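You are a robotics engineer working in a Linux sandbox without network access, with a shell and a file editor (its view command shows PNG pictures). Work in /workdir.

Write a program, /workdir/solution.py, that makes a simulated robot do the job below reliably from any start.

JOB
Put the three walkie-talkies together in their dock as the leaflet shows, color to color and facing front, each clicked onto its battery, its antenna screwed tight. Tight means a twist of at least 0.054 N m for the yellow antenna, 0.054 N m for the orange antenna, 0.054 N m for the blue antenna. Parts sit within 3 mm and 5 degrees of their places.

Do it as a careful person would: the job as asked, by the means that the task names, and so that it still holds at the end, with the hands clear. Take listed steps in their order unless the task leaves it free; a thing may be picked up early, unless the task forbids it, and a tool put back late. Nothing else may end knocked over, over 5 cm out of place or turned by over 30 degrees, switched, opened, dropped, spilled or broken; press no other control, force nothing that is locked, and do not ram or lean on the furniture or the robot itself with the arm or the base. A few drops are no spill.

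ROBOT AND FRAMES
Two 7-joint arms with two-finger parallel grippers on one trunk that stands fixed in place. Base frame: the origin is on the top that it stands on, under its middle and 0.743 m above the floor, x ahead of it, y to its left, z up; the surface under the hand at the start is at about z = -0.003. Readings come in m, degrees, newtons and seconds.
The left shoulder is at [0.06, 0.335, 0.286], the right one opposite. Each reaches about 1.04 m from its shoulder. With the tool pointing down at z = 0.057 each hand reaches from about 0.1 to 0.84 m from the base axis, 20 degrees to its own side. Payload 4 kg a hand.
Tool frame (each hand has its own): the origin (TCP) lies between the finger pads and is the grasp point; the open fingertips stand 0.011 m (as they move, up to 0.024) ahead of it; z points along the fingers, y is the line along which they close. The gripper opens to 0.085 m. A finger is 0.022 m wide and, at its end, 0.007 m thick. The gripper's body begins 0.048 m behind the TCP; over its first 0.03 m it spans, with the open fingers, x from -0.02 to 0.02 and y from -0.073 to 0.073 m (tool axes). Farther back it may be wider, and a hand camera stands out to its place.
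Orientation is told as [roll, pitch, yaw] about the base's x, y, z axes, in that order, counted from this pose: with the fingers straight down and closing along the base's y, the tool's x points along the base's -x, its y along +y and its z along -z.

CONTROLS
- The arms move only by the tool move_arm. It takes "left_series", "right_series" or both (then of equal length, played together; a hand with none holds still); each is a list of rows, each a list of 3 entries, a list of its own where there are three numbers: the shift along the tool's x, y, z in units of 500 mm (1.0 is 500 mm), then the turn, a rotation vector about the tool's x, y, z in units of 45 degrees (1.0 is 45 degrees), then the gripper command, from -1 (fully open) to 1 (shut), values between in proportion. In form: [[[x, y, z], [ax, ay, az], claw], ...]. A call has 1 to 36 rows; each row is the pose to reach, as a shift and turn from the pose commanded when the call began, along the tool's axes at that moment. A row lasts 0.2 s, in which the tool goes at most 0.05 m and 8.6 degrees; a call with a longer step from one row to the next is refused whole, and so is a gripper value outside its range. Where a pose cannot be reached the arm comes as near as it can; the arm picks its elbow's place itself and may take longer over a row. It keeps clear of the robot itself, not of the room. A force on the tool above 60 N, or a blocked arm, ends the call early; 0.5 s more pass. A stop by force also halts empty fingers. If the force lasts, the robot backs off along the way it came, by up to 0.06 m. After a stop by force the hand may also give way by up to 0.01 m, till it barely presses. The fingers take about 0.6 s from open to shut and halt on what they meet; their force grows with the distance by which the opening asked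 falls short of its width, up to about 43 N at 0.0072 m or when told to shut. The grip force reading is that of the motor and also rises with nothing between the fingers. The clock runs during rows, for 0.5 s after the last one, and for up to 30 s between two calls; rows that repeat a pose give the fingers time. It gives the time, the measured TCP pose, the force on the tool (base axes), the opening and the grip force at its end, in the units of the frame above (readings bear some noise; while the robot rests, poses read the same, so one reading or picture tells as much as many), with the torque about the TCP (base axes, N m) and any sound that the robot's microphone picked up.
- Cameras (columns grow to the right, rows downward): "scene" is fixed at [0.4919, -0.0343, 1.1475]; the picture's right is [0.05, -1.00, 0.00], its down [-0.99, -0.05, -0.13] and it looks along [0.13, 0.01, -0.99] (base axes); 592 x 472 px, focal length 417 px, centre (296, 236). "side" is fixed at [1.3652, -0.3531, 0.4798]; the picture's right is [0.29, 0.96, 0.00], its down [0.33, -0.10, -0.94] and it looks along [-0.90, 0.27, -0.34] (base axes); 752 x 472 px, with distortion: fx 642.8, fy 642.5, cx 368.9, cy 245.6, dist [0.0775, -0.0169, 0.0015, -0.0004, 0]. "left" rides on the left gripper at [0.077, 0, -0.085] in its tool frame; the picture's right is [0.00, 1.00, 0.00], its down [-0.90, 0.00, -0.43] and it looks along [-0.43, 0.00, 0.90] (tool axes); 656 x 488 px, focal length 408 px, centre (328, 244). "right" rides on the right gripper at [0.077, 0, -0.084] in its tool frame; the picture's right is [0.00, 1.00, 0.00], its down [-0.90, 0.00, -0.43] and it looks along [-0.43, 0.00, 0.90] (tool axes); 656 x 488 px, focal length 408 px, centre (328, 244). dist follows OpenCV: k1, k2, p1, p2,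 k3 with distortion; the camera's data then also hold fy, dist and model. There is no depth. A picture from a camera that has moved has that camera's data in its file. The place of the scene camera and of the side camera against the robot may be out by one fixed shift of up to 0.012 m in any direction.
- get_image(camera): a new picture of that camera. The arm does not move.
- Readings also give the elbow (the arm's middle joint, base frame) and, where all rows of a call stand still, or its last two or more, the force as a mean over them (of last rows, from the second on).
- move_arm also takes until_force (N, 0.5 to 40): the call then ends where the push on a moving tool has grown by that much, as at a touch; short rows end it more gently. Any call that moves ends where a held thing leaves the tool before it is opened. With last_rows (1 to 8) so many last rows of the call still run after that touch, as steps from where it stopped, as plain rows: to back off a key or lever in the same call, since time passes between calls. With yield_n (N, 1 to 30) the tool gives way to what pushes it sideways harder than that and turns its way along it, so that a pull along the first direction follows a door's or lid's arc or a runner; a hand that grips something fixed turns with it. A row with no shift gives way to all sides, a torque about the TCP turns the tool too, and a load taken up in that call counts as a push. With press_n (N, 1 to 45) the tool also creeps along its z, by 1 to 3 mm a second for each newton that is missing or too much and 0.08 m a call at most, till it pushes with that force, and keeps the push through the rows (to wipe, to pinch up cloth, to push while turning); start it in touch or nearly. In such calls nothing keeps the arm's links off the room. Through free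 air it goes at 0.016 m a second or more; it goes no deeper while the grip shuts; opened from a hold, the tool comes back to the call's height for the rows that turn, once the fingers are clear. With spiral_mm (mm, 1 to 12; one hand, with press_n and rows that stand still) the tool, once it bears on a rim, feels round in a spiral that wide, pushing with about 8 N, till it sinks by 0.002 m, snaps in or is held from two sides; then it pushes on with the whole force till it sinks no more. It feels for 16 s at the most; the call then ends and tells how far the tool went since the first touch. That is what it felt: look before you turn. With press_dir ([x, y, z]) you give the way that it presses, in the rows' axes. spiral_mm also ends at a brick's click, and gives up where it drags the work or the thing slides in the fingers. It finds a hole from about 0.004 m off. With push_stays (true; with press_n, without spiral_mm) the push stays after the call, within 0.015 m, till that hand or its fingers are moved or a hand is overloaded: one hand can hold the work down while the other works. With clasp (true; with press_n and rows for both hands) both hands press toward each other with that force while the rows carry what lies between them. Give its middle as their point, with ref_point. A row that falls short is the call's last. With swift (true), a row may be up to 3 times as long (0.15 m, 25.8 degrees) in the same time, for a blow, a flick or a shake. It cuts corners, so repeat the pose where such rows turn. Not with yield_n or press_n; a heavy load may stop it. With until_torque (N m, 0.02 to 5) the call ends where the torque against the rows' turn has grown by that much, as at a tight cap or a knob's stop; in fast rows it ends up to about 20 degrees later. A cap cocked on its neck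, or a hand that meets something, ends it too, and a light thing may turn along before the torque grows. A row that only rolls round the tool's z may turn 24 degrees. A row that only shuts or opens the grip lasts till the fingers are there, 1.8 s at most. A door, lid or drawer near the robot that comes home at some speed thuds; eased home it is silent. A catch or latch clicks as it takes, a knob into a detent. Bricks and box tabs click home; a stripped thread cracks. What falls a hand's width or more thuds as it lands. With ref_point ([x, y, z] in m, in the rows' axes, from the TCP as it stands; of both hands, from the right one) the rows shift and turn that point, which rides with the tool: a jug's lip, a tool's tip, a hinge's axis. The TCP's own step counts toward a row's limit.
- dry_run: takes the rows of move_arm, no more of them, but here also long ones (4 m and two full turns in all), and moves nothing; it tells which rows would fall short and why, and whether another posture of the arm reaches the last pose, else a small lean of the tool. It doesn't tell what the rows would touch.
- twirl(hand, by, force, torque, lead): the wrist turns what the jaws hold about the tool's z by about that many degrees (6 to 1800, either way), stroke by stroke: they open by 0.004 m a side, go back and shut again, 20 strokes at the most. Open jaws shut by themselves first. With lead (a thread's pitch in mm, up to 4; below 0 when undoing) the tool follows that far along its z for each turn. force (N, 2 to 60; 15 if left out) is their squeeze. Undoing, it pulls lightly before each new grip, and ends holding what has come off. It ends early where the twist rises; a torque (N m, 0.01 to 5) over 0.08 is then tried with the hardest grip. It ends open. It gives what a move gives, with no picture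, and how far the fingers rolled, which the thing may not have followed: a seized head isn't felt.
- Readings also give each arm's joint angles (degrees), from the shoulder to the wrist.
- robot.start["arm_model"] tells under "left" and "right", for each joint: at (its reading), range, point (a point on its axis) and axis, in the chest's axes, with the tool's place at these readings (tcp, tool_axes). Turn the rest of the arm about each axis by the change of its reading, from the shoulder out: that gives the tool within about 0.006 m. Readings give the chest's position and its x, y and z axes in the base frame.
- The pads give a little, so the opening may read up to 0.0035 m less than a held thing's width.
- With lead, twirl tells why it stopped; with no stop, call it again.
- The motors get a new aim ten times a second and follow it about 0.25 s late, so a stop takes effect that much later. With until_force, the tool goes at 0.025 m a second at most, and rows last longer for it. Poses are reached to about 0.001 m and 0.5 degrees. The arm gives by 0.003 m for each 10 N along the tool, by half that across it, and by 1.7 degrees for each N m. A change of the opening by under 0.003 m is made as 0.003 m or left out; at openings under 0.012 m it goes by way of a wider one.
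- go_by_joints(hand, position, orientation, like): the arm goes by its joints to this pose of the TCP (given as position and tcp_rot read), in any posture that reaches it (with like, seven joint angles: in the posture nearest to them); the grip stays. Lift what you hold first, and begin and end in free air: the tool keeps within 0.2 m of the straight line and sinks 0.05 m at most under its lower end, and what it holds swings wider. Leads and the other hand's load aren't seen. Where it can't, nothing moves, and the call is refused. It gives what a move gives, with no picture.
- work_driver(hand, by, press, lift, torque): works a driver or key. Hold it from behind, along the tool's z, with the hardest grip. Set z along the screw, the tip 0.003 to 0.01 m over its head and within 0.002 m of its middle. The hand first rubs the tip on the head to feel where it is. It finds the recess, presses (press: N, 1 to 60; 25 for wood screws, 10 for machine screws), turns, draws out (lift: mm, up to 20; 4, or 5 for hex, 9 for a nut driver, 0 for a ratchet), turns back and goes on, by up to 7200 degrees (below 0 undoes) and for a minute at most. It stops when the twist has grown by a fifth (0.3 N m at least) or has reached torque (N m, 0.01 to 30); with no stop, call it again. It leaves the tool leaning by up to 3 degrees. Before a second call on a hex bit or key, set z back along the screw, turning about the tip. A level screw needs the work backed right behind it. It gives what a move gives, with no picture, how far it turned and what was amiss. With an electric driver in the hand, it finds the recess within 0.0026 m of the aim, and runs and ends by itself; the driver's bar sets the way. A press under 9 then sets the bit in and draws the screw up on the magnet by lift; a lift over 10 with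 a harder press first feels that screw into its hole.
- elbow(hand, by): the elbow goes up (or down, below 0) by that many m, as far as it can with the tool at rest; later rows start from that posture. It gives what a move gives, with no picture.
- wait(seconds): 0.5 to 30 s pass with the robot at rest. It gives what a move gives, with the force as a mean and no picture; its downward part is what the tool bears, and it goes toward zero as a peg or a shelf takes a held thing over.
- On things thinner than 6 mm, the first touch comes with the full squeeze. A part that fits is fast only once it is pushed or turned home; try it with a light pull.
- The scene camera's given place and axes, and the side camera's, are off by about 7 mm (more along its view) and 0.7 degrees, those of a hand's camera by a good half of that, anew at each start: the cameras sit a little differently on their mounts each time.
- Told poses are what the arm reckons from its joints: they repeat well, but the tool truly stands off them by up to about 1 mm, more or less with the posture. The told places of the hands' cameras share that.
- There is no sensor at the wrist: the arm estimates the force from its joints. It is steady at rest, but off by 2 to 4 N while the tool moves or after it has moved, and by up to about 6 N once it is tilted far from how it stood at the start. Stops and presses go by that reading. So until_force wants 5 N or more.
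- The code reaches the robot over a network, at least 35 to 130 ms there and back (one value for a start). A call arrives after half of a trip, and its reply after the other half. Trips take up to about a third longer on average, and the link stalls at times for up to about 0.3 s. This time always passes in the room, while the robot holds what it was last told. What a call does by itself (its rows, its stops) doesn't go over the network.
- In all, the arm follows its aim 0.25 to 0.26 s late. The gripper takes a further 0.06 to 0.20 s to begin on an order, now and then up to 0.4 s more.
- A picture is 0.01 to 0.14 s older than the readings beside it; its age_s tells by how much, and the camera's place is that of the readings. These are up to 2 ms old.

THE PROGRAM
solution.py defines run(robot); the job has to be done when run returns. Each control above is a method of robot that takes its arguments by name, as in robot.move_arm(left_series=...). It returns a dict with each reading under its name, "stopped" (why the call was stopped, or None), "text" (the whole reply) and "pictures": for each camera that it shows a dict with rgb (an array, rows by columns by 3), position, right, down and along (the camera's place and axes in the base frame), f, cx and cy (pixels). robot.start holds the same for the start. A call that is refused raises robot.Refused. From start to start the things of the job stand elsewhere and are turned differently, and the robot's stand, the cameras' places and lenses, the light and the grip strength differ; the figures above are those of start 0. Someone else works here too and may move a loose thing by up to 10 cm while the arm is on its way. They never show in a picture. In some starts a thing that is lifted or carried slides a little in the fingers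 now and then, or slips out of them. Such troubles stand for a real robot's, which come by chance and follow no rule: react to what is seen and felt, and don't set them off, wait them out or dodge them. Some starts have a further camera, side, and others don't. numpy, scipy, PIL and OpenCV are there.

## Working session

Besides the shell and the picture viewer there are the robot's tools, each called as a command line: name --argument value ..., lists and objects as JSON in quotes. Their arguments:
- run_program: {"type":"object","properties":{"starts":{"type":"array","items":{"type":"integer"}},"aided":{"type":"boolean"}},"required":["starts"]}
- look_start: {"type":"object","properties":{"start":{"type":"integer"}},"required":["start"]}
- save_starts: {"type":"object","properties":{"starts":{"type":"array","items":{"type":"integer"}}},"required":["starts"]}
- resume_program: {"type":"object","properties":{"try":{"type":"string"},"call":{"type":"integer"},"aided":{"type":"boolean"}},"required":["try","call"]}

Start 0 reads:
time_s: 0.0
left_position: [0.4391, 0.1358, 0.276]
left_tcp_rot: [0.0, 0.0, 0.0]
left_contact_force: [0.0, 0.0, 0.0]
left_moment: [0.0, 0.0, 0.0]
left_opening: 0.0853
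left_grip_force: 0.1
left_joint angles: [-0.7, 22.5, -39.6, 90.0, 14.7, 72.9, 138.9]
left_elbow: [0.2169, 0.3391, 0.676]
right_position: [0.4637, -0.2834, 0.3368]
right_tcp_rot: [0.0, 0.0, 0.0]
right_contact_force: [0.0, 0.0, 0.0]
right_moment: [0.0, 0.0, 0.0]
right_opening: 0.0853
right_grip_force: 0.0
right_joint angles: [-40.6, 31.4, -78.8, 84.3, 30.8, 89.0, 143.0]
right_elbow: [0.2158, -0.477, 0.6478]
chest position: [0.0, 0.0001, 0.2858]
chest axes: [[1.0, 0.0001, 0.0], [-0.0001, 1.0, 0.0], [0.0, 0.0, 1.0]]
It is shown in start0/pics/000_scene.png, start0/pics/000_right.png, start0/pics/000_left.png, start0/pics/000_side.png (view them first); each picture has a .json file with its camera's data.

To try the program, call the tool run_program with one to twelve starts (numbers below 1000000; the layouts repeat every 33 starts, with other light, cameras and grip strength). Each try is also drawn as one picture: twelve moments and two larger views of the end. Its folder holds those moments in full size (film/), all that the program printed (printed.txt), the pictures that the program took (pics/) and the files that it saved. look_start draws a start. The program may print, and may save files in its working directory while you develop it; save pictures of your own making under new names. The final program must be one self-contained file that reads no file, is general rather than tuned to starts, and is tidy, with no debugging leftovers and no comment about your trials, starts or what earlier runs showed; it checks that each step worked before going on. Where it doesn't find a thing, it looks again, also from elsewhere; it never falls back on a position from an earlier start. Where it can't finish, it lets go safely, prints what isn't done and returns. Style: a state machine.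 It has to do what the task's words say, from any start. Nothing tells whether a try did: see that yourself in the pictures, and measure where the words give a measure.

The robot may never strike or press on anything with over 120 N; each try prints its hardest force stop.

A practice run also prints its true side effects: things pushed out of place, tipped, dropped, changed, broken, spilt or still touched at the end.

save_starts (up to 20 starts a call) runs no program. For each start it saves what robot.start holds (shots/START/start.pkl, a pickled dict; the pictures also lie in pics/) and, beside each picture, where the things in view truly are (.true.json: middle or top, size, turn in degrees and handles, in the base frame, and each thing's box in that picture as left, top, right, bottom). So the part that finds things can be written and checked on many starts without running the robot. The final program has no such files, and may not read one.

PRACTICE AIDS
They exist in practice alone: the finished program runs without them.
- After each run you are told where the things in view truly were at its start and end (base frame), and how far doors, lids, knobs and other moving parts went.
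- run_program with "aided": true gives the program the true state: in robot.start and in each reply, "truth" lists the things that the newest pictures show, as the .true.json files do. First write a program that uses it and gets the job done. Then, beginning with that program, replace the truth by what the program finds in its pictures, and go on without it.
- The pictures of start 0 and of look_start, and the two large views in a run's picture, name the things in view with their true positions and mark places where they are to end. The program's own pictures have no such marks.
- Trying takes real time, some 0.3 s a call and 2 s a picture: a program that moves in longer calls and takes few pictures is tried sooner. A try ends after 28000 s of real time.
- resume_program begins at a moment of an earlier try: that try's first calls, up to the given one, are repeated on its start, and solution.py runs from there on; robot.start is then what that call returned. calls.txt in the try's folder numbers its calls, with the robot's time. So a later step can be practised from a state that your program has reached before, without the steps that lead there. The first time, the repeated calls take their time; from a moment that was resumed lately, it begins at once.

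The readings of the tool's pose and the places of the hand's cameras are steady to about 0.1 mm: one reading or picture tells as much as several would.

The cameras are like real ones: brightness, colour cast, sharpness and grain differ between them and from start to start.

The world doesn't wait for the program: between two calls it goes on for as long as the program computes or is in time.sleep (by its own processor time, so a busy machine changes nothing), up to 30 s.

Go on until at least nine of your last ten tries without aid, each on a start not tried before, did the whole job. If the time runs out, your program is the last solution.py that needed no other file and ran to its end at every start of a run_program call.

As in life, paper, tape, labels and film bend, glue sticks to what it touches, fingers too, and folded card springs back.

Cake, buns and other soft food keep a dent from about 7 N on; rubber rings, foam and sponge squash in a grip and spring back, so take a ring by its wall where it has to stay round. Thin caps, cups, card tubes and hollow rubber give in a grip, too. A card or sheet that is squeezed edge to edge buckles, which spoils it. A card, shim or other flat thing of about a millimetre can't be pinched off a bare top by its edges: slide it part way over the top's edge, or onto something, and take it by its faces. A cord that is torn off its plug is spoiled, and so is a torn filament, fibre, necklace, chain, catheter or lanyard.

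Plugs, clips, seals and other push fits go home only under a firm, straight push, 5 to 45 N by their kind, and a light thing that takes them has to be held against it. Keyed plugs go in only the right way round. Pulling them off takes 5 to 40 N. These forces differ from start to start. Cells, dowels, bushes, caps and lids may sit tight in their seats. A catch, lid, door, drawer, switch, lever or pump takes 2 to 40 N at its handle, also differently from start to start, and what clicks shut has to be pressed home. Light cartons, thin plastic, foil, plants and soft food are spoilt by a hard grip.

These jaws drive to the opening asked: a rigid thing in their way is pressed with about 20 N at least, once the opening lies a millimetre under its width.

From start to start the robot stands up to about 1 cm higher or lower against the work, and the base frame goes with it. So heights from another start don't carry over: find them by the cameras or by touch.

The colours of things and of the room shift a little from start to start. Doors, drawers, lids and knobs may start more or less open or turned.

```bash
cd /workdir; ls -laR . | head -50; cat start0/pics/*.json; nproc; free -g; python3 -c "import cv2, scipy, numpy; print(cv2.__version__, scipy.__version__, numpy.__version__)"; python3 --version
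```

```text
.:
total 16
drwxr-xr-x  4 agent agent 4096 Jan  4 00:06 .
drwxr-xr-x 22 root  root  4096 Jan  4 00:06 ..
drwxr-xr-x  2 agent agent 4096 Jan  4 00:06 pics
drwxr-xr-x  3 agent agent 4096 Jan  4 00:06 start0

./pics:
total 8
drwxr-xr-x 2 agent agent 4096 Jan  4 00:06 .
drwxr-xr-x 4 agent agent 4096 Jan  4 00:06 ..

./start0:
total 12
drwxr-xr-x 3 agent agent 4096 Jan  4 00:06 .
drwxr-xr-x 4 agent agent 4096 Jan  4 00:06 ..
drwxr-xr-x 2 agent agent 4096 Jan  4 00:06 pics

./start0/pics:
total 1900
drwxr-xr-x 2 agent agent   4096 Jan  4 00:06 .
drwxr-xr-x 3 agent agent   4096 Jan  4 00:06 ..
-rw-r--r-- 1 agent agent    194 Jan  1  1970 000_left.json
-rw-r--r-- 1 agent agent 422162 Jan  1  1970 000_left.png
-rw-r--r-- 1 agent agent    196 Jan  1  1970 000_right.json
-rw-r--r-- 1 agent agent 450066 Jan  1  1970 000_right.png
-rw-r--r-- 1 agent agent    198 Jan  1  1970 000_scene.json
-rw-r--r-- 1 agent agent 483360 Jan  1  1970 000_scene.png
-rw-r--r-- 1 agent agent    277 Jan  1  1970 000_side.json
-rw-r--r-- 1 agent agent 556047 Jan  1  1970 000_side.png
{"position": [0.3623, 0.1366, 0.3605], "right": [-0.0002, 1.0, 0.0001], "down": [0.9033, 0.0002, 0.4291], "along": [0.4291, 0.0003, -0.9033], "f": 408.3, "cx": 328.0, "cy": 244.0, "age_s": 0.02}{"position": [0.3863, -0.2836, 0.4207], "right": [0.0005, 1.0, 0.0009], "down": [0.9029, -0.0009, 0.4299], "along": [0.4299, 0.0006, -0.9029], "f": 408.3, "cx": 328.0, "cy": 244.0, "age_s": 0.046}{"position": [0.4919, -0.0343, 1.1475], "right": [0.054, -0.9985, 0.0], "down": [-0.9897, -0.0535, -0.1325], "along": [0.1323, 0.0072, -0.9912], "f": 417.3, "cx": 296.0, "cy": 236.0, "age_s": 0.056}{"position": [1.3652, -0.3531, 0.4798], "right": [0.2897, 0.9571, 0.0], "down": [0.3267, -0.0989, -0.9399], "along": [-0.8996, 0.2723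, -0.3414], "f": 642.8, "cx": 368.9, "cy": 245.6, "fy": 642.5, "dist": [0.0775, -0.0169, 0.0015, -0.0004, 0], "model": "radial", "age_s": 0.035}2
               total        used        free      shared  buff/cache   available
Mem:               3           0           3           0           0           3
Swap:              0           0           0
4.12.0 1.16.1 2.3.5
Python 3.13.15
```

View /workdir/start0/pics/000_scene.png

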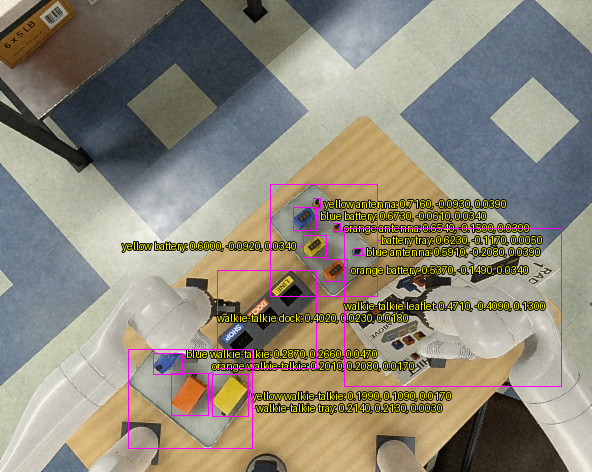

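View /workdir/start0/pics/000_right.png

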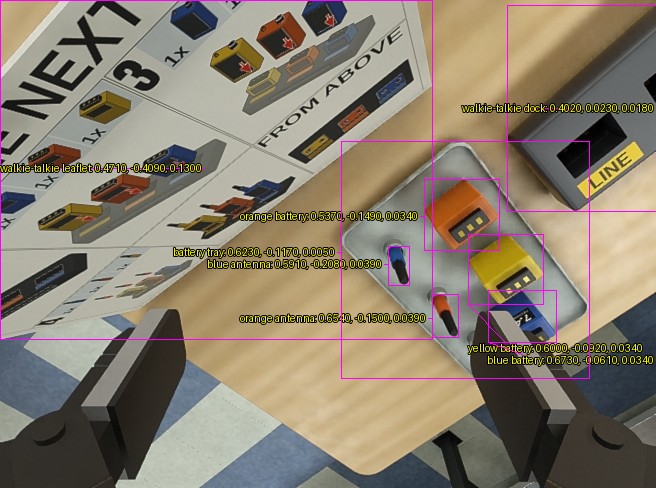

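View /workdir/start0/pics/000_left.png

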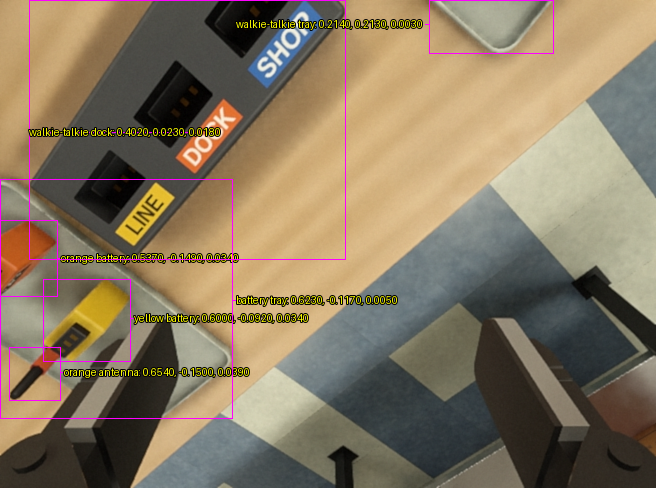

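View /workdir/start0/pics/000_side.png

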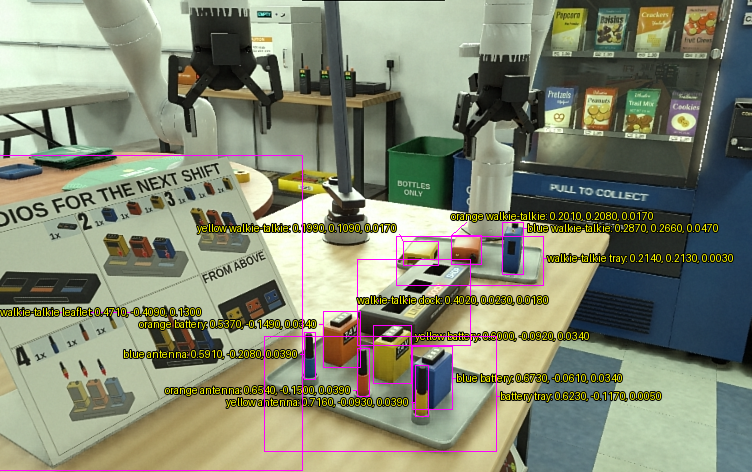

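save_starts --starts '[0,1,2,3,4,5,6,7,8,9,10,11,12,13,14,15,16,17,18,19]'

```text
shots/0: start.pkl, pics/000_scene.true.json, pics/000_right.true.json, pics/000_left.true.json, pics/000_side.true.json
shots/1: start.pkl, pics/000_scene.true.json, pics/000_right.true.json, pics/000_left.true.json, pics/000_side.true.json
shots/2: start.pkl, pics/000_scene.true.json, pics/000_right.true.json, pics/000_left.true.json, pics/000_side.true.json
shots/3: start.pkl, pics/000_scene.true.json, pics/000_right.true.json, pics/000_left.true.json, pics/000_side.true.json
shots/4: start.pkl, pics/000_scene.true.json, pics/000_right.true.json, pics/000_left.true.json, pics/000_side.true.json
shots/5: start.pkl, pics/000_scene.true.json, pics/000_right.true.json, pics/000_left.true.json, pics/000_side.true.json
shots/6: start.pkl, pics/000_scene.true.json, pics/000_right.true.json, pics/000_left.true.json, pics/000_side.true.json
shots/7: start.pkl, pics/000_scene.true.json, pics/000_right.true.json, pics/000_left.true.json, pics/000_side.true.json
shots/8: start.pkl, pics/000_scene.true.json, pics/000_right.true.json, pics/000_left.true.json, pics/000_side.true.json
shots/9: start.pkl, pics/000_scene.true.json, pics/000_right.true.json, pics/000_left.true.json, pics/000_side.true.json
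shots/10: start.pkl, pics/000_scene.true.json, pics/000_right.true.json, pics/000_left.true.json, pics/000_side.true.json
shots/11: start.pkl, pics/000_scene.true.json, pics/000_right.true.json, pics/000_left.true.json, pics/000_side.true.json
shots/12: start.pkl, pics/000_scene.true.json, pics/000_right.true.json, pics/000_left.true.json, pics/000_side.true.json
shots/13: start.pkl, pics/000_scene.true.json, pics/000_right.true.json, pics/000_left.true.json, pics/000_side.true.json
shots/14: start.pkl, pics/000_scene.true.json, pics/000_right.true.json, pics/000_left.true.json, pics/000_side.true.json
shots/15: start.pkl, pics/000_scene.true.json, pics/000_right.true.json, pics/000_left.true.json, pics/000_side.true.json
shots/16: start.pkl, pics/000_scene.true.json, pics/000_right.true.json, pics/000_left.true.json, pics/000_side.true.json
shots/17: start.pkl, pics/000_scene.true.json, pics/000_right.true.json, pics/000_left.true.json, pics/000_side.true.json
shots/18: start.pkl, pics/000_scene.true.json, pics/000_right.true.json, pics/000_left.true.json, pics/000_side.true.json
shots/19: start.pkl, pics/000_scene.true.json, pics/000_right.true.json, pics/000_left.true.json, pics/000_side.true.json
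```

look_start --start 1

```text
time_s: 0.0
left_position: [0.4507, 0.0925, 0.3094]
left_tcp_rot: [0.1, 0.0, 0.1]
left_contact_force: [0.0, 0.0, 0.0]
left_moment: [0.0, 0.0, 0.0]
left_opening: 0.0851
left_grip_force: 0.0
left_joint angles: [16.6, 22.5, -22.0, 79.7, 8.4, 79.5, 141.2]
left_elbow: [0.2139, 0.2899, 0.676]
right_position: [0.4635, -0.4162, 0.3511]
right_tcp_rot: [0.2, -0.1, 0.0]
right_contact_force: [0.0, 0.0, 0.0]
right_moment: [0.0, 0.0, 0.0]
right_opening: 0.0851
right_grip_force: 0.1
right_joint angles: [35.5, 22.9, 71.9, 84.1, -21.9, 88.6, -144.4]
right_elbow: [0.204, -0.24, 0.671]
chest position: [-0.0001, 0.0001, 0.2857]
chest axes: [[1.0, 0.0004, 0.0], [-0.0004, 1.0, 0.0], [0.0, 0.0, 1.0]]
pictures: runs/002_start1/pics/000_scene.png, runs/002_start1/pics/000_right.png, runs/002_start1/pics/000_left.png, runs/002_start1/pics/000_side.png
```

```bash
cd /workdir; ls shots/0 shots/0/pics; cat shots/0/pics/000_scene.true.json; echo; cat shots/1/pics/000_scene.true.json; python3 -c "
import pickle
d=pickle.load(open('shots/0/start.pkl','rb'))
for k,v in d.items():
    if k=='pictures':
        for c,p in v.items(): print(c,{a:(b if a!='rgb' else b.shape) for a,b in p.items()})
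    else: print(k,repr(v))
"
```

```text
shots/0:
pics
start.pkl

shots/0/pics:
000_left.json
000_left.png
000_left.true.json
000_right.json
000_right.png
000_right.true.json
000_scene.json
000_scene.png
000_scene.true.json
000_side.json
000_side.png
000_side.true.json
{"time_s": 0.0, "things": [{"name": "yellow battery", "centre": [0.6, -0.092, 0.034], "size": [0.054, 0.032, 0.066], "yaw": 133.0, "tilt": 0, "foot_top_z": [0.001, 0.067], "box": [303, 235, 326, 257]}, {"name": "orange battery", "centre": [0.537, -0.149, 0.034], "size": [0.054, 0.032, 0.066], "yaw": 133.0, "tilt": 0, "foot_top_z": [0.001, 0.067], "box": [323, 259, 347, 281]}, {"name": "blue battery", "centre": [0.673, -0.061, 0.034], "size": [0.054, 0.032, 0.066], "yaw": -50.0, "tilt": 0, "foot_top_z": [0.001, 0.067], "box": [293, 207, 316, 230]}, {"name": "yellow walkie-talkie", "centre": [0.199, 0.109, 0.017], "size": [0.054, 0.032, 0.092], "yaw": -125.0, "tilt": 90, "foot_top_z": [0.001, 0.033], "box": [212, 374, 248, 416]}, {"name": "yellow antenna", "centre": [0.716, -0.093, 0.039], "size": [0.015, 0.015, 0.075], "yaw": 133.0, "tilt": 0, "foot_top_z": [0.001, 0.076], "box": [313, 198, 320, 208]}, {"name": "orange walkie-talkie", "centre": [0.201, 0.208, 0.017], "size": [0.054, 0.032, 0.092], "yaw": 60.0, "tilt": 90, "foot_top_z": [0.001, 0.033], "box": [171, 373, 208, 415]}, {"name": "orange antenna", "centre": [0.654, -0.15, 0.039], "size": [0.015, 0.015, 0.075], "yaw": 133.0, "tilt": 0, "foot_top_z": [0.001, 0.076], "box": [333, 223, 340, 231]}, {"name": "blue walkie-talkie", "centre": [0.287, 0.266, 0.047], "size": [0.054, 0.032, 0.092], "yaw": 146.0, "tilt": 0, "foot_top_z": [0.001, 0.093], "box": [153, 353, 182, 374]}, {"name": "blue antenna", "centre": [0.591, -0.208, 0.039], "size": [0.015, 0.015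, 0.075], "yaw": 133.0, "tilt": 0, "foot_top_z": [0.001, 0.076], "box": [353, 248, 362, 255]}, {"name": "walkie-talkie dock", "centre": [0.402, 0.023, 0.018], "size": [0.268, 0.1, 0.042], "yaw": 136.0, "tilt": 0, "foot_top_z": [-0.003, 0.039], "box": [217, 270, 316, 368]}, {"name": "walkie-talkie leaflet", "centre": [0.471, -0.409, 0.13], "size": [0.42, 0.193, 0.265], "yaw": 128.0, "tilt": 0, "foot_top_z": [-0.003, 0.262], "box": [344, 228, 561, 386]}, {"name": "walkie-talkie tray", "centre": [0.214, 0.213, 0.003], "size": [0.19, 0.28, 0.012], "yaw": 146.0, "tilt": 0, "foot_top_z": [-0.003, 0.009], "box": [128, 349, 252, 448]}, {"name": "battery tray", "centre": [0.623, -0.117, 0.005], "size": [0.17, 0.28, 0.016], "yaw": 133.0, "tilt": 0, "foot_top_z": [-0.003, 0.013], "box": [270, 184, 377, 296]}]}
{"time_s": 0.0, "things": [{"name": "yellow battery", "centre": [0.591, -0.18, 0.032], "size": [0.054, 0.032, 0.066], "yaw": 139.0, "tilt": 0, "foot_top_z": [-0.001, 0.065], "box": [199, 241, 227, 264]}, {"name": "orange battery", "centre": [0.531, -0.225, 0.032], "size": [0.054, 0.032, 0.066], "yaw": 86.0, "tilt": 0, "foot_top_z": [-0.001, 0.065], "box": [204, 205, 232, 238]}, {"name": "blue battery", "centre": [0.646, -0.115, 0.032], "size": [0.054, 0.032, 0.066], "yaw": 139.0, "tilt": 0, "foot_top_z": [-0.001, 0.065], "box": [203, 278, 231, 301]}, {"name": "yellow walkie-talkie", "centre": [0.217, 0.136, 0.045], "size": [0.054, 0.032, 0.092], "yaw": 128.0, "tilt": 0, "foot_top_z": [-0.001, 0.091], "box": [416, 210, 448, 237]}, {"name": "yellow antenna", "centre": [0.707, -0.167, 0.037], "size": [0.015, 0.015, 0.075], "yaw": 139.0, "tilt": 0, "foot_top_z": [-0.001, 0.074], "box": [174, 287, 185, 300]}, {"name": "orange walkie-talkie", "centre": [0.247, 0.213, 0.015], "size":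 [0.054, 0.032, 0.092], "yaw": 139.0, "tilt": 90, "foot_top_z": [-0.001, 0.031], "box": [432, 237, 465, 279]}, {"name": "orange antenna", "centre": [0.652, -0.232, 0.037], "size": [0.015, 0.015, 0.075], "yaw": 139.0, "tilt": 0, "foot_top_z": [-0.001, 0.074], "box": [172, 249, 182, 263]}, {"name": "blue walkie-talkie", "centre": [0.35, 0.241, 0.045], "size": [0.054, 0.032, 0.092], "yaw": 128.0, "tilt": 0, "foot_top_z": [-0.001, 0.091], "box": [416, 285, 449, 310]}, {"name": "blue antenna", "centre": [0.596, -0.297, 0.037], "size": [0.015, 0.015, 0.075], "yaw": 139.0, "tilt": 0, "foot_top_z": [-0.001, 0.074], "box": [169, 212, 180, 228]}, {"name": "walkie-talkie leaflet", "centre": [0.355, -0.5, 0.128], "size": [0.42, 0.193, 0.265], "yaw": 141.0, "tilt": 0, "foot_top_z": [-0.005, 0.261], "box": [68, 6, 280, 151]}, {"name": "walkie-talkie dock", "centre": [0.397, -0.055, 0.016], "size": [0.268, 0.1, 0.042], "yaw": 131.0, "tilt": 0, "foot_top_z": [-0.005, 0.037], "box": [254, 205, 372, 253]}, {"name": "walkie-talkie tray", "centre": [0.265, 0.212, 0.001], "size": [0.19, 0.28, 0.012], "yaw": 128.0, "tilt": 0, "foot_top_z": [-0.005, 0.007], "box": [399, 206, 486, 330]}, {"name": "battery tray", "centre": [0.618, -0.203, 0.003], "size": [0.17, 0.28, 0.016], "yaw": 139.0, "tilt": 0, "foot_top_z": [-0.005, 0.011], "box": [158, 197, 243, 323]}]}stopped None
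text 'time_s: 0.0\nleft_position: [0.4391, 0.1358, 0.276]\nleft_tcp_rot: [0.0, 0.0, 0.0]\nleft_contact_force: [0.0, 0.0, 0.0]\nleft_moment: [0.0, 0.0, 0.0]\nleft_opening: 0.0853\nleft_grip_force: 0.1\nleft_joint angles: [-0.7, 22.5, -39.6, 90.0, 14.7, 72.9, 138.9]\nleft_elbow: [0.2169, 0.3391, 0.676]\nright_position: [0.4637, -0.2834, 0.3368]\nright_tcp_rot: [0.0, 0.0, 0.0]\nright_contact_force: [0.0, 0.0, 0.0]\nright_moment: [0.0, 0.0, 0.0]\nright_opening: 0.0853\nright_grip_force: 0.0\nright_joint angles: [-40.6, 31.4, -78.8, 84.3, 30.8, 89.0, 143.0]\nright_elbow: [0.2158, -0.477, 0.6478]\nchest position: [0.0, 0.0001, 0.2858]\nchest axes: [[1.0, 0.0001, 0.0], [-0.0001, 1.0, 0.0], [0.0, 0.0, 1.0]]'
time_s 0.0
left_position [0.4391, 0.1358, 0.276]
left_tcp_rot [0.0, 0.0, 0.0]
left_contact_force [0.0, 0.0, 0.0]
left_moment [0.0, 0.0, 0.0]
left_opening 0.0853
left_grip_force 0.1
left_joint angles [-0.7, 22.5, -39.6, 90.0, 14.7, 72.9, 138.9]
left_elbow [0.2169, 0.3391, 0.676]
right_position [0.4637, -0.2834, 0.3368]
right_tcp_rot [0.0, 0.0, 0.0]
right_contact_force [0.0, 0.0, 0.0]
right_moment [0.0, 0.0, 0.0]
right_opening 0.0853
right_grip_force 0.0
right_joint angles [-40.6, 31.4, -78.8, 84.3, 30.8, 89.0, 143.0]
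right_elbow [0.2158, -0.477, 0.6478]
chest position [0.0, 0.0001, 0.2858]
chest axes [[1.0, 0.0001, 0.0], [-0.0001, 1.0, 0.0], [0.0, 0.0, 1.0]]
scene {'position': array([ 0.4919, -0.0343,  1.1475]), 'right': array([ 0.054 , -0.9985,  0.    ]), 'down': array([-0.9897, -0.0535, -0.1325]), 'along': array([ 0.1323,  0.0072, -0.9912]), 'f': 417.3, 'cx': 296.0, 'cy': 236.0, 'age_s': 0.056, 'rgb': (472, 592, 3)}
right {'position': array([ 0.3863, -0.2836,  0.4207]), 'right': array([5.e-04, 1.e+00, 9.e-04]), 'down': array([ 9.029e-01, -9.000e-04,  4.299e-01]), 'along': array([ 4.299e-01,  6.000e-04, -9.029e-01]), 'f': 408.3, 'cx': 328.0, 'cy': 244.0, 'age_s': 0.046, 'rgb': (488, 656, 3)}
left {'position': array([0.3623, 0.1366, 0.3605]), 'right': array([-2.e-04,  1.e+00,  1.e-04]), 'down': array([9.033e-01, 2.000e-04, 4.291e-01]), 'along': array([ 4.291e-01,  3.000e-04, -9.033e-01]), 'f': 408.3, 'cx': 328.0, 'cy': 244.0, 'age_s': 0.02, 'rgb': (488, 656, 3)}
side {'position': array([ 1.3652, -0.3531,  0.4798]), 'right': array([0.2897, 0.9571, 0.    ]), 'down': array([ 0.3267, -0.0989, -0.9399]), 'along': array([-0.8996,  0.2723, -0.3414]), 'f': 642.8, 'cx': 368.9, 'cy': 245.6, 'fy': 642.5, 'dist': array([ 0.0775, -0.0169,  0.0015, -0.0004,  0.    ]), 'model': 'radial', 'age_s': 0.035, 'rgb': (472, 752, 3)}
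arm_model {'left': {'at': [-0.69, 22.45, -39.6, 89.98, 14.74, 72.91, 138.88], 'range': [[-175.0, 175.0], [-126.0, 126.0], [-175.0, 175.0], [2.0, 145.0], [-175.0, 175.0], [-117.0, 117.0], [-175.0, 175.0]], 'point': [[0.06, 0.33, -0.1283], [0.0599, 0.3354, 0.0], [0.1402, 0.3427, 0.1945], [0.2168, 0.3387, 0.3905], [0.3632, 0.2027, 0.3307], [0.4393, 0.136, 0.2996], [0.4392, 0.1358, 0.1321]], 'axis': [[0.0, 0.0, -1.0], [-0.012, 0.9999, 0.0], [0.3819, 0.0046, 0.9242], [0.5798, 0.7775, -0.2434], [0.7198, -0.6288, -0.294], [0.6578, 0.7532, -0.0003], [-0.0002, -0.0002, -1.0]], 'slides': [False, False, False, False, False, False, False], 'tcp': [0.4391, 0.1358, -0.0099], 'tool_axes': [[-1.0, 0.0003, 0.0002], [0.0003, 1.0, -0.0002], [-0.0002, -0.0002, -1.0]]}, 'right': {'at': [-40.6, 31.42, -78.83, 84.34, 30.76, 89.02, 143.03], 'range': [[-175.0, 175.0], [-126.0, 126.0], [-175.0, 175.0], [2.0, 145.0], [-175.0, 175.0], [-117.0, 117.0], [-175.0, 175.0]], 'point': [[0.06, -0.33, -0.1283], [0.0565, -0.3341, 0.0], [0.1356, -0.4103, 0.1796], [0.2156, -0.4772, 0.3624], [0.379, -0.3476, 0.3622], [0.4636, -0.2838, 0.3605], [0.4636, -0.2836, 0.1931]], 'axis': [[0.0, 0.0, 1.0], [0.6507, 0.7593, 0.0], [-0.3958, 0.3392, -0.8534], [-0.5096, 0.6919, 0.5114], [-0.7993, -0.6008, 0.0163], [-0.6008, 0.7994, 0.0], [-0.0007, -0.0005, 1.0]], 'slides': [False, False, False, False, False, False, False], 'tcp': [0.4637, -0.2835, 0.051], 'tool_axes': [[-1.0, 0.0007, -0.0007], [0.0007, 1.0, 0.0005], [0.0007, 0.0005, -1.0]]}}
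```

save_starts --starts '[20,21,22,23,24,25,26,27,28,29,30,31,32]'

```text
shots/20: start.pkl, pics/000_scene.true.json, pics/000_right.true.json, pics/000_left.true.json, pics/000_side.true.json
shots/21: start.pkl, pics/000_scene.true.json, pics/000_right.true.json, pics/000_left.true.json, pics/000_side.true.json
shots/22: start.pkl, pics/000_scene.true.json, pics/000_right.true.json, pics/000_left.true.json, pics/000_side.true.json
shots/23: start.pkl, pics/000_scene.true.json, pics/000_right.true.json, pics/000_left.true.json, pics/000_side.true.json
shots/24: start.pkl, pics/000_scene.true.json, pics/000_right.true.json, pics/000_left.true.json, pics/000_side.true.json
shots/25: start.pkl, pics/000_scene.true.json, pics/000_right.true.json, pics/000_left.true.json, pics/000_side.true.json
shots/26: start.pkl, pics/000_scene.true.json, pics/000_right.true.json, pics/000_left.true.json, pics/000_side.true.json
shots/27: start.pkl, pics/000_scene.true.json, pics/000_right.true.json, pics/000_left.true.json, pics/000_side.true.json
shots/28: start.pkl, pics/000_scene.true.json, pics/000_right.true.json, pics/000_left.true.json, pics/000_side.true.json
shots/29: start.pkl, pics/000_scene.true.json, pics/000_right.true.json, pics/000_left.true.json, pics/000_side.true.json
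shots/30: start.pkl, pics/000_scene.true.json, pics/000_right.true.json, pics/000_left.true.json, pics/000_side.true.json
shots/31: start.pkl, pics/000_scene.true.json, pics/000_right.true.json, pics/000_left.true.json, pics/000_side.true.json
shots/32: start.pkl, pics/000_scene.true.json, pics/000_right.true.json, pics/000_left.true.json, pics/000_side.true.json
```

View /workdir/runs/002_start1/pics/000_scene.png

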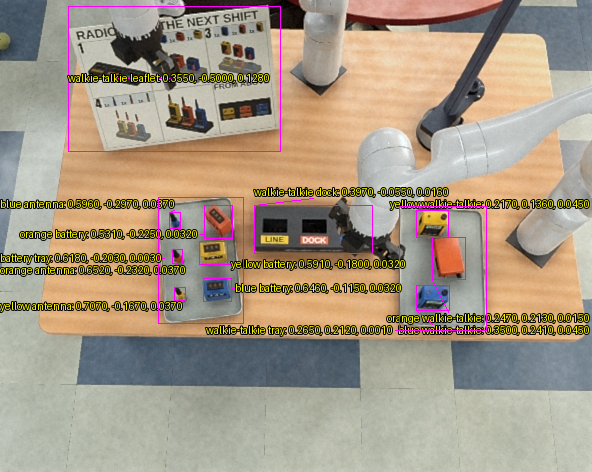

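View /workdir/runs/002_start1/pics/000_side.png

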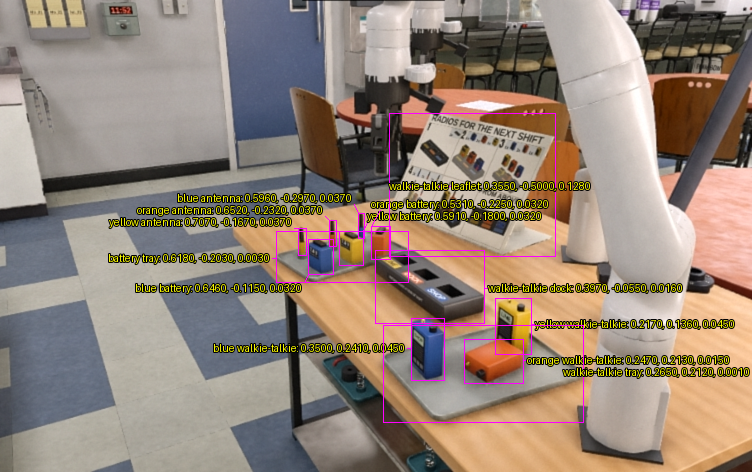

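```bash
cd /workdir; mkdir -p dev; cat > dev/tab.py <<'E'
import json,glob,pickle,numpy as np
def truth(s):
    T={}
    for f in glob.glob(f'/workdir/shots/{s}/pics/*.true.json'):
        for t in json.load(open(f))['things']: T[t['name']]=t
    return T
if __name__=='__main__':
  for s in range(33):
    T=truth(s); d=pickle.load(open(f'shots/{s}/start.pkl','rb'))
    sc=d['pictures']['scene']
    def f(n):
        if n not in T: return '--'
        t=T[n]; return '(%.2f %.2f %d%s)'%(t['centre'][0],t['centre'][1],t['yaw'],' T%d'%t['tilt'] if t['tilt'] else '')
    print(s,'cam',sc['position'].round(2),sc['along'].round(2),sc['f'],'side' in d['pictures'],'dock',f('walkie-talkie dock'),'z',T['walkie-talkie dock']['foot_top_z'],'leaf',f('walkie-talkie leaflet'),'wt',f('walkie-talkie tray'),'bt',f('battery tray'), len(T))
    print('    W',*[f(c+' walkie-talkie') for c in('yellow','orange','blue')],'B',*[f(c+' battery') for c in('yellow','orange','blue')],'A',*[f(c+' antenna') for c in('yellow','orange','blue')])
E
python3 dev/tab.py; python3 - <<'E'
import sys; sys.path.insert(0,'/workdir/dev')
from tab import *
import collections
S=collections.defaultdict(set)
for s in range(33):
    for n,t in truth(s).items(): S[n].add(tuple(t['size']))
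for n in S: print(n,S[n])
E
```

```text
0 cam [ 0.49 -0.03  1.15] [ 0.13  0.01 -0.99] 417.3 True dock (0.40 0.02 136) z [-0.003, 0.039] leaf (0.47 -0.41 128) wt (0.21 0.21 146) bt (0.62 -0.12 133) 13
    W (0.20 0.11 -125 T90) (0.20 0.21 60 T90) (0.29 0.27 146) B (0.60 -0.09 133) (0.54 -0.15 133) (0.67 -0.06 -50) A (0.72 -0.09 133) (0.65 -0.15 133) (0.59 -0.21 133)
1 cam [0.83 0.25 1.39] [-0.25 -0.23 -0.94] 648.4 True dock (0.40 -0.06 131) z [-0.005, 0.037] leaf (0.35 -0.50 141) wt (0.27 0.21 128) bt (0.62 -0.20 139) 13
    W (0.22 0.14 128) (0.25 0.21 139 T90) (0.35 0.24 128) B (0.59 -0.18 139) (0.53 -0.23 86) (0.65 -0.12 139) A (0.71 -0.17 139) (0.65 -0.23 139) (0.60 -0.30 139)
2 cam [1.14 0.92 0.52] [-0.55 -0.74 -0.39] 548.3 True dock (0.49 0.20 89) z [-0.003, 0.039] leaf (0.23 -0.05 84) wt -- bt (0.57 -0.09 91) 12
    W (0.47 0.55 91 T90) (0.55 0.56 76) (0.62 0.48 76) B (0.57 -0.06 91) (0.48 -0.06 91) (0.67 -0.07 -150) A (0.65 -0.14 91) (0.57 -0.14 91) (0.48 -0.14 91)
3 cam [0.66 0.88 0.41] [-0.1  -0.95 -0.28] 524.9 True dock (0.45 -0.04 133) z [-0.006, 0.036] leaf (0.43 -0.45 122) wt (0.29 0.21 133) bt (0.68 -0.21 122) 13
    W (0.27 0.12 134 T90) (0.29 0.21 27 T90) (0.38 0.24 133) B (0.65 -0.18 128) (0.59 -0.23 122) (0.71 -0.14 -146) A (0.77 -0.21 122) (0.70 -0.25 122) (0.63 -0.30 122)
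4 cam [0.65 0.8  0.57] [-0.12 -0.87 -0.47] 507.8 True dock (0.41 -0.08 132) z [-0.007, 0.035] leaf (0.44 -0.47 123) wt (0.25 0.21 132) bt -- 12
    W (0.21 0.14 132) (0.23 0.24 132) (0.34 0.25 132) B (0.63 -0.22 133) (0.56 -0.28 133) (0.67 -0.16 123) A (0.74 -0.22 133) (0.68 -0.28 133) (0.62 -0.34 133)
5 cam [0.26 0.07 1.19] [ 0.22 -0.05 -0.97] 466.7 True dock (0.41 -0.07 141) z [-0.002, 0.04] leaf (0.39 -0.46 131) wt (0.23 0.19 140) bt -- 12
    W (0.19 0.10 140) (0.20 0.21 140) (0.30 0.23 140) B (0.65 -0.16 -51) (0.56 -0.21 134) (0.68 -0.09 134) A (0.74 -0.15 134) (0.68 -0.21 134) (0.62 -0.27 134)
6 cam [0.08 0.16 1.11] [ 0.06  0.03 -1.  ] 431.2 True dock (0.08 0.18 -177) z [-0.008, 0.034] leaf (0.33 -0.13 -179) wt -- bt (0.40 0.27 173) 12
    W (-0.14 0.13 -175) (-0.21 0.21 -175) (-0.15 0.29 -129 T90) B (0.37 0.26 -154) (0.36 0.19 173) (0.36 0.37 -56) A (0.46 0.35 173) (0.45 0.26 173) (0.44 0.18 173)
7 cam [0.68 0.22 1.05] [-0.03 -0.12 -0.99] 466.7 True dock (0.48 0.21 93) z [-0.009, 0.033] leaf (0.26 -0.02 101) wt -- bt (0.56 -0.11 91) 12
    W (0.45 0.45 94) (0.53 0.52 94) (0.62 0.46 94) B (0.55 -0.09 -92) (0.47 -0.08 91) (0.62 -0.07 -146) A (0.64 -0.16 91) (0.56 -0.16 91) (0.47 -0.16 91)
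8 cam [1.3  0.66 0.34] [-0.77 -0.6  -0.19] 511.2 True dock (0.47 0.15 86) z [-0.003, 0.039] leaf (0.21 -0.03 69) wt (0.56 0.45 82) bt (0.53 -0.10 85) 13
    W (0.47 0.43 82) (0.57 0.48 82) (0.64 0.41 82) B (0.52 -0.05 145) (0.45 -0.06 85) (0.62 -0.07 85) A (0.61 -0.15 85) (0.53 -0.14 85) (0.44 -0.14 85)
9 cam [0.82 0.09 1.04] [-0.29 -0.19 -0.94] 531.1 True dock (0.33 -0.05 134) z [-0.006, 0.036] leaf (0.39 -0.47 131) wt (0.19 0.18 136) bt (0.57 -0.21 135) 13
    W (0.15 0.10 136) (0.19 0.19 -61 T90) (0.28 0.21 -55 T90) B (0.55 -0.17 -20) (0.48 -0.24 135) (0.60 -0.12 135) A (0.66 -0.18 135) (0.60 -0.24 135) (0.54 -0.30 135)
10 cam [1.67 1.21 0.78] [-0.62 -0.69 -0.37] 648.4 True dock (0.47 0.05 95) z [-0.007, 0.035] leaf (0.27 -0.29 89) wt (0.50 0.38 104) bt (0.55 -0.23 95) 13
    W (0.42 0.33 104) (0.49 0.41 104) (0.58 0.37 104) B (0.53 -0.21 77) (0.46 -0.20 95) (0.62 -0.19 -21) A (0.64 -0.27 95) (0.56 -0.27 95) (0.47 -0.28 95)
11 cam [0.81 0.21 1.03] [-0.25 -0.18 -0.95] 532.9 True dock (0.50 0.15 84) z [-0.004, 0.038] leaf (0.25 -0.06 87) wt -- bt (0.52 -0.12 89) 12
    W (0.49 0.39 106) (0.55 0.47 106) (0.63 0.43 -53 T90) B (0.52 -0.10 -85) (0.43 -0.10 37) (0.61 -0.09 89) A (0.60 -0.17 89) (0.52 -0.16 89) (0.43 -0.16 89)
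12 cam [1.19 0.69 0.52] [-0.65 -0.63 -0.42] 529.9 True dock (0.47 0.17 88) z [-0.01, 0.032] leaf (0.25 -0.10 86) wt -- bt (0.52 -0.15 80) 12
    W (0.45 0.41 93) (0.52 0.45 -162 T90) (0.62 0.42 93) B (0.53 -0.12 80) (0.45 -0.09 41) (0.61 -0.13 80) A (0.60 -0.21 80) (0.51 -0.20 80) (0.43 -0.18 80)
13 cam [0.81 0.19 1.4 ] [-0.23 -0.19 -0.95] 648.4 True dock (0.40 -0.05 140) z [0.0, 0.042] leaf (0.47 -0.47 153) wt -- bt -- 11
    W (0.16 0.10 142) (0.17 0.21 142) (0.27 0.24 142) B (0.66 -0.20 136) (0.60 -0.28 130) (0.72 -0.14 136) A (0.78 -0.20 136) (0.72 -0.26 136) (0.66 -0.32 136)
14 cam [ 0.56 -0.23  1.14] [ 0.1   0.13 -0.99] 399.6 True dock (0.42 -0.08 136) z [-0.006, 0.036] leaf (0.38 -0.48 119) wt -- bt (0.68 -0.25 155) 12
    W (0.18 0.10 37 T90) (0.21 0.20 164 T90) (0.31 0.21 126) B (0.65 -0.24 155) (0.61 -0.32 155) (0.70 -0.18 -173) A (0.76 -0.20 155) (0.72 -0.27 155) (0.68 -0.35 155)
yellow battery {(0.054, 0.032, 0.066)}
orange battery {(0.054, 0.032, 0.066)}
blue battery {(0.054, 0.032, 0.066)}
yellow walkie-talkie {(0.054, 0.032, 0.092)}
yellow antenna {(0.015, 0.015, 0.075)}
orange walkie-talkie {(0.054, 0.032, 0.092)}
orange antenna {(0.015, 0.015, 0.075)}
blue walkie-talkie {(0.054, 0.032, 0.092)}
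blue antenna {(0.015, 0.015, 0.075)}
walkie-talkie dock {(0.268, 0.1, 0.042)}
walkie-talkie leaflet {(0.42, 0.193, 0.265)}
walkie-talkie tray {(0.19, 0.28, 0.012)}
battery tray {(0.17, 0.28, 0.016)}Traceback (most recent call last):
  File "/workdir/dev/tab.py", line 14, in <module>
    print(s,'cam',sc['position'].round(2),sc['along'].round(2),sc['f'],'side' in d['pictures'],'dock',f('walkie-talkie dock'),'z',T['walkie-talkie dock']['foot_top_z'],'leaf',f('walkie-talkie leaflet'),'wt',f('walkie-talkie tray'),'bt',f('battery tray'), len(T))
                                                                                                                                  ~^^^^^^^^^^^^^^^^^^^^^^
KeyError: 'walkie-talkie dock'
```

```bash
cd /workdir; python3 - <<'E'
from PIL import Image
for k in range(3):
    W=Image.new('RGB',(592*3,472*3))
    for i in range(9):
        s=k*9+i+2
        W.paste(Image.open(f'shots/{s}/pics/000_scene.png'),(592*(i%3),472*(i//3)))
    W.save(f'dev/m{k}.png')
E
```

```text
(no output)
```

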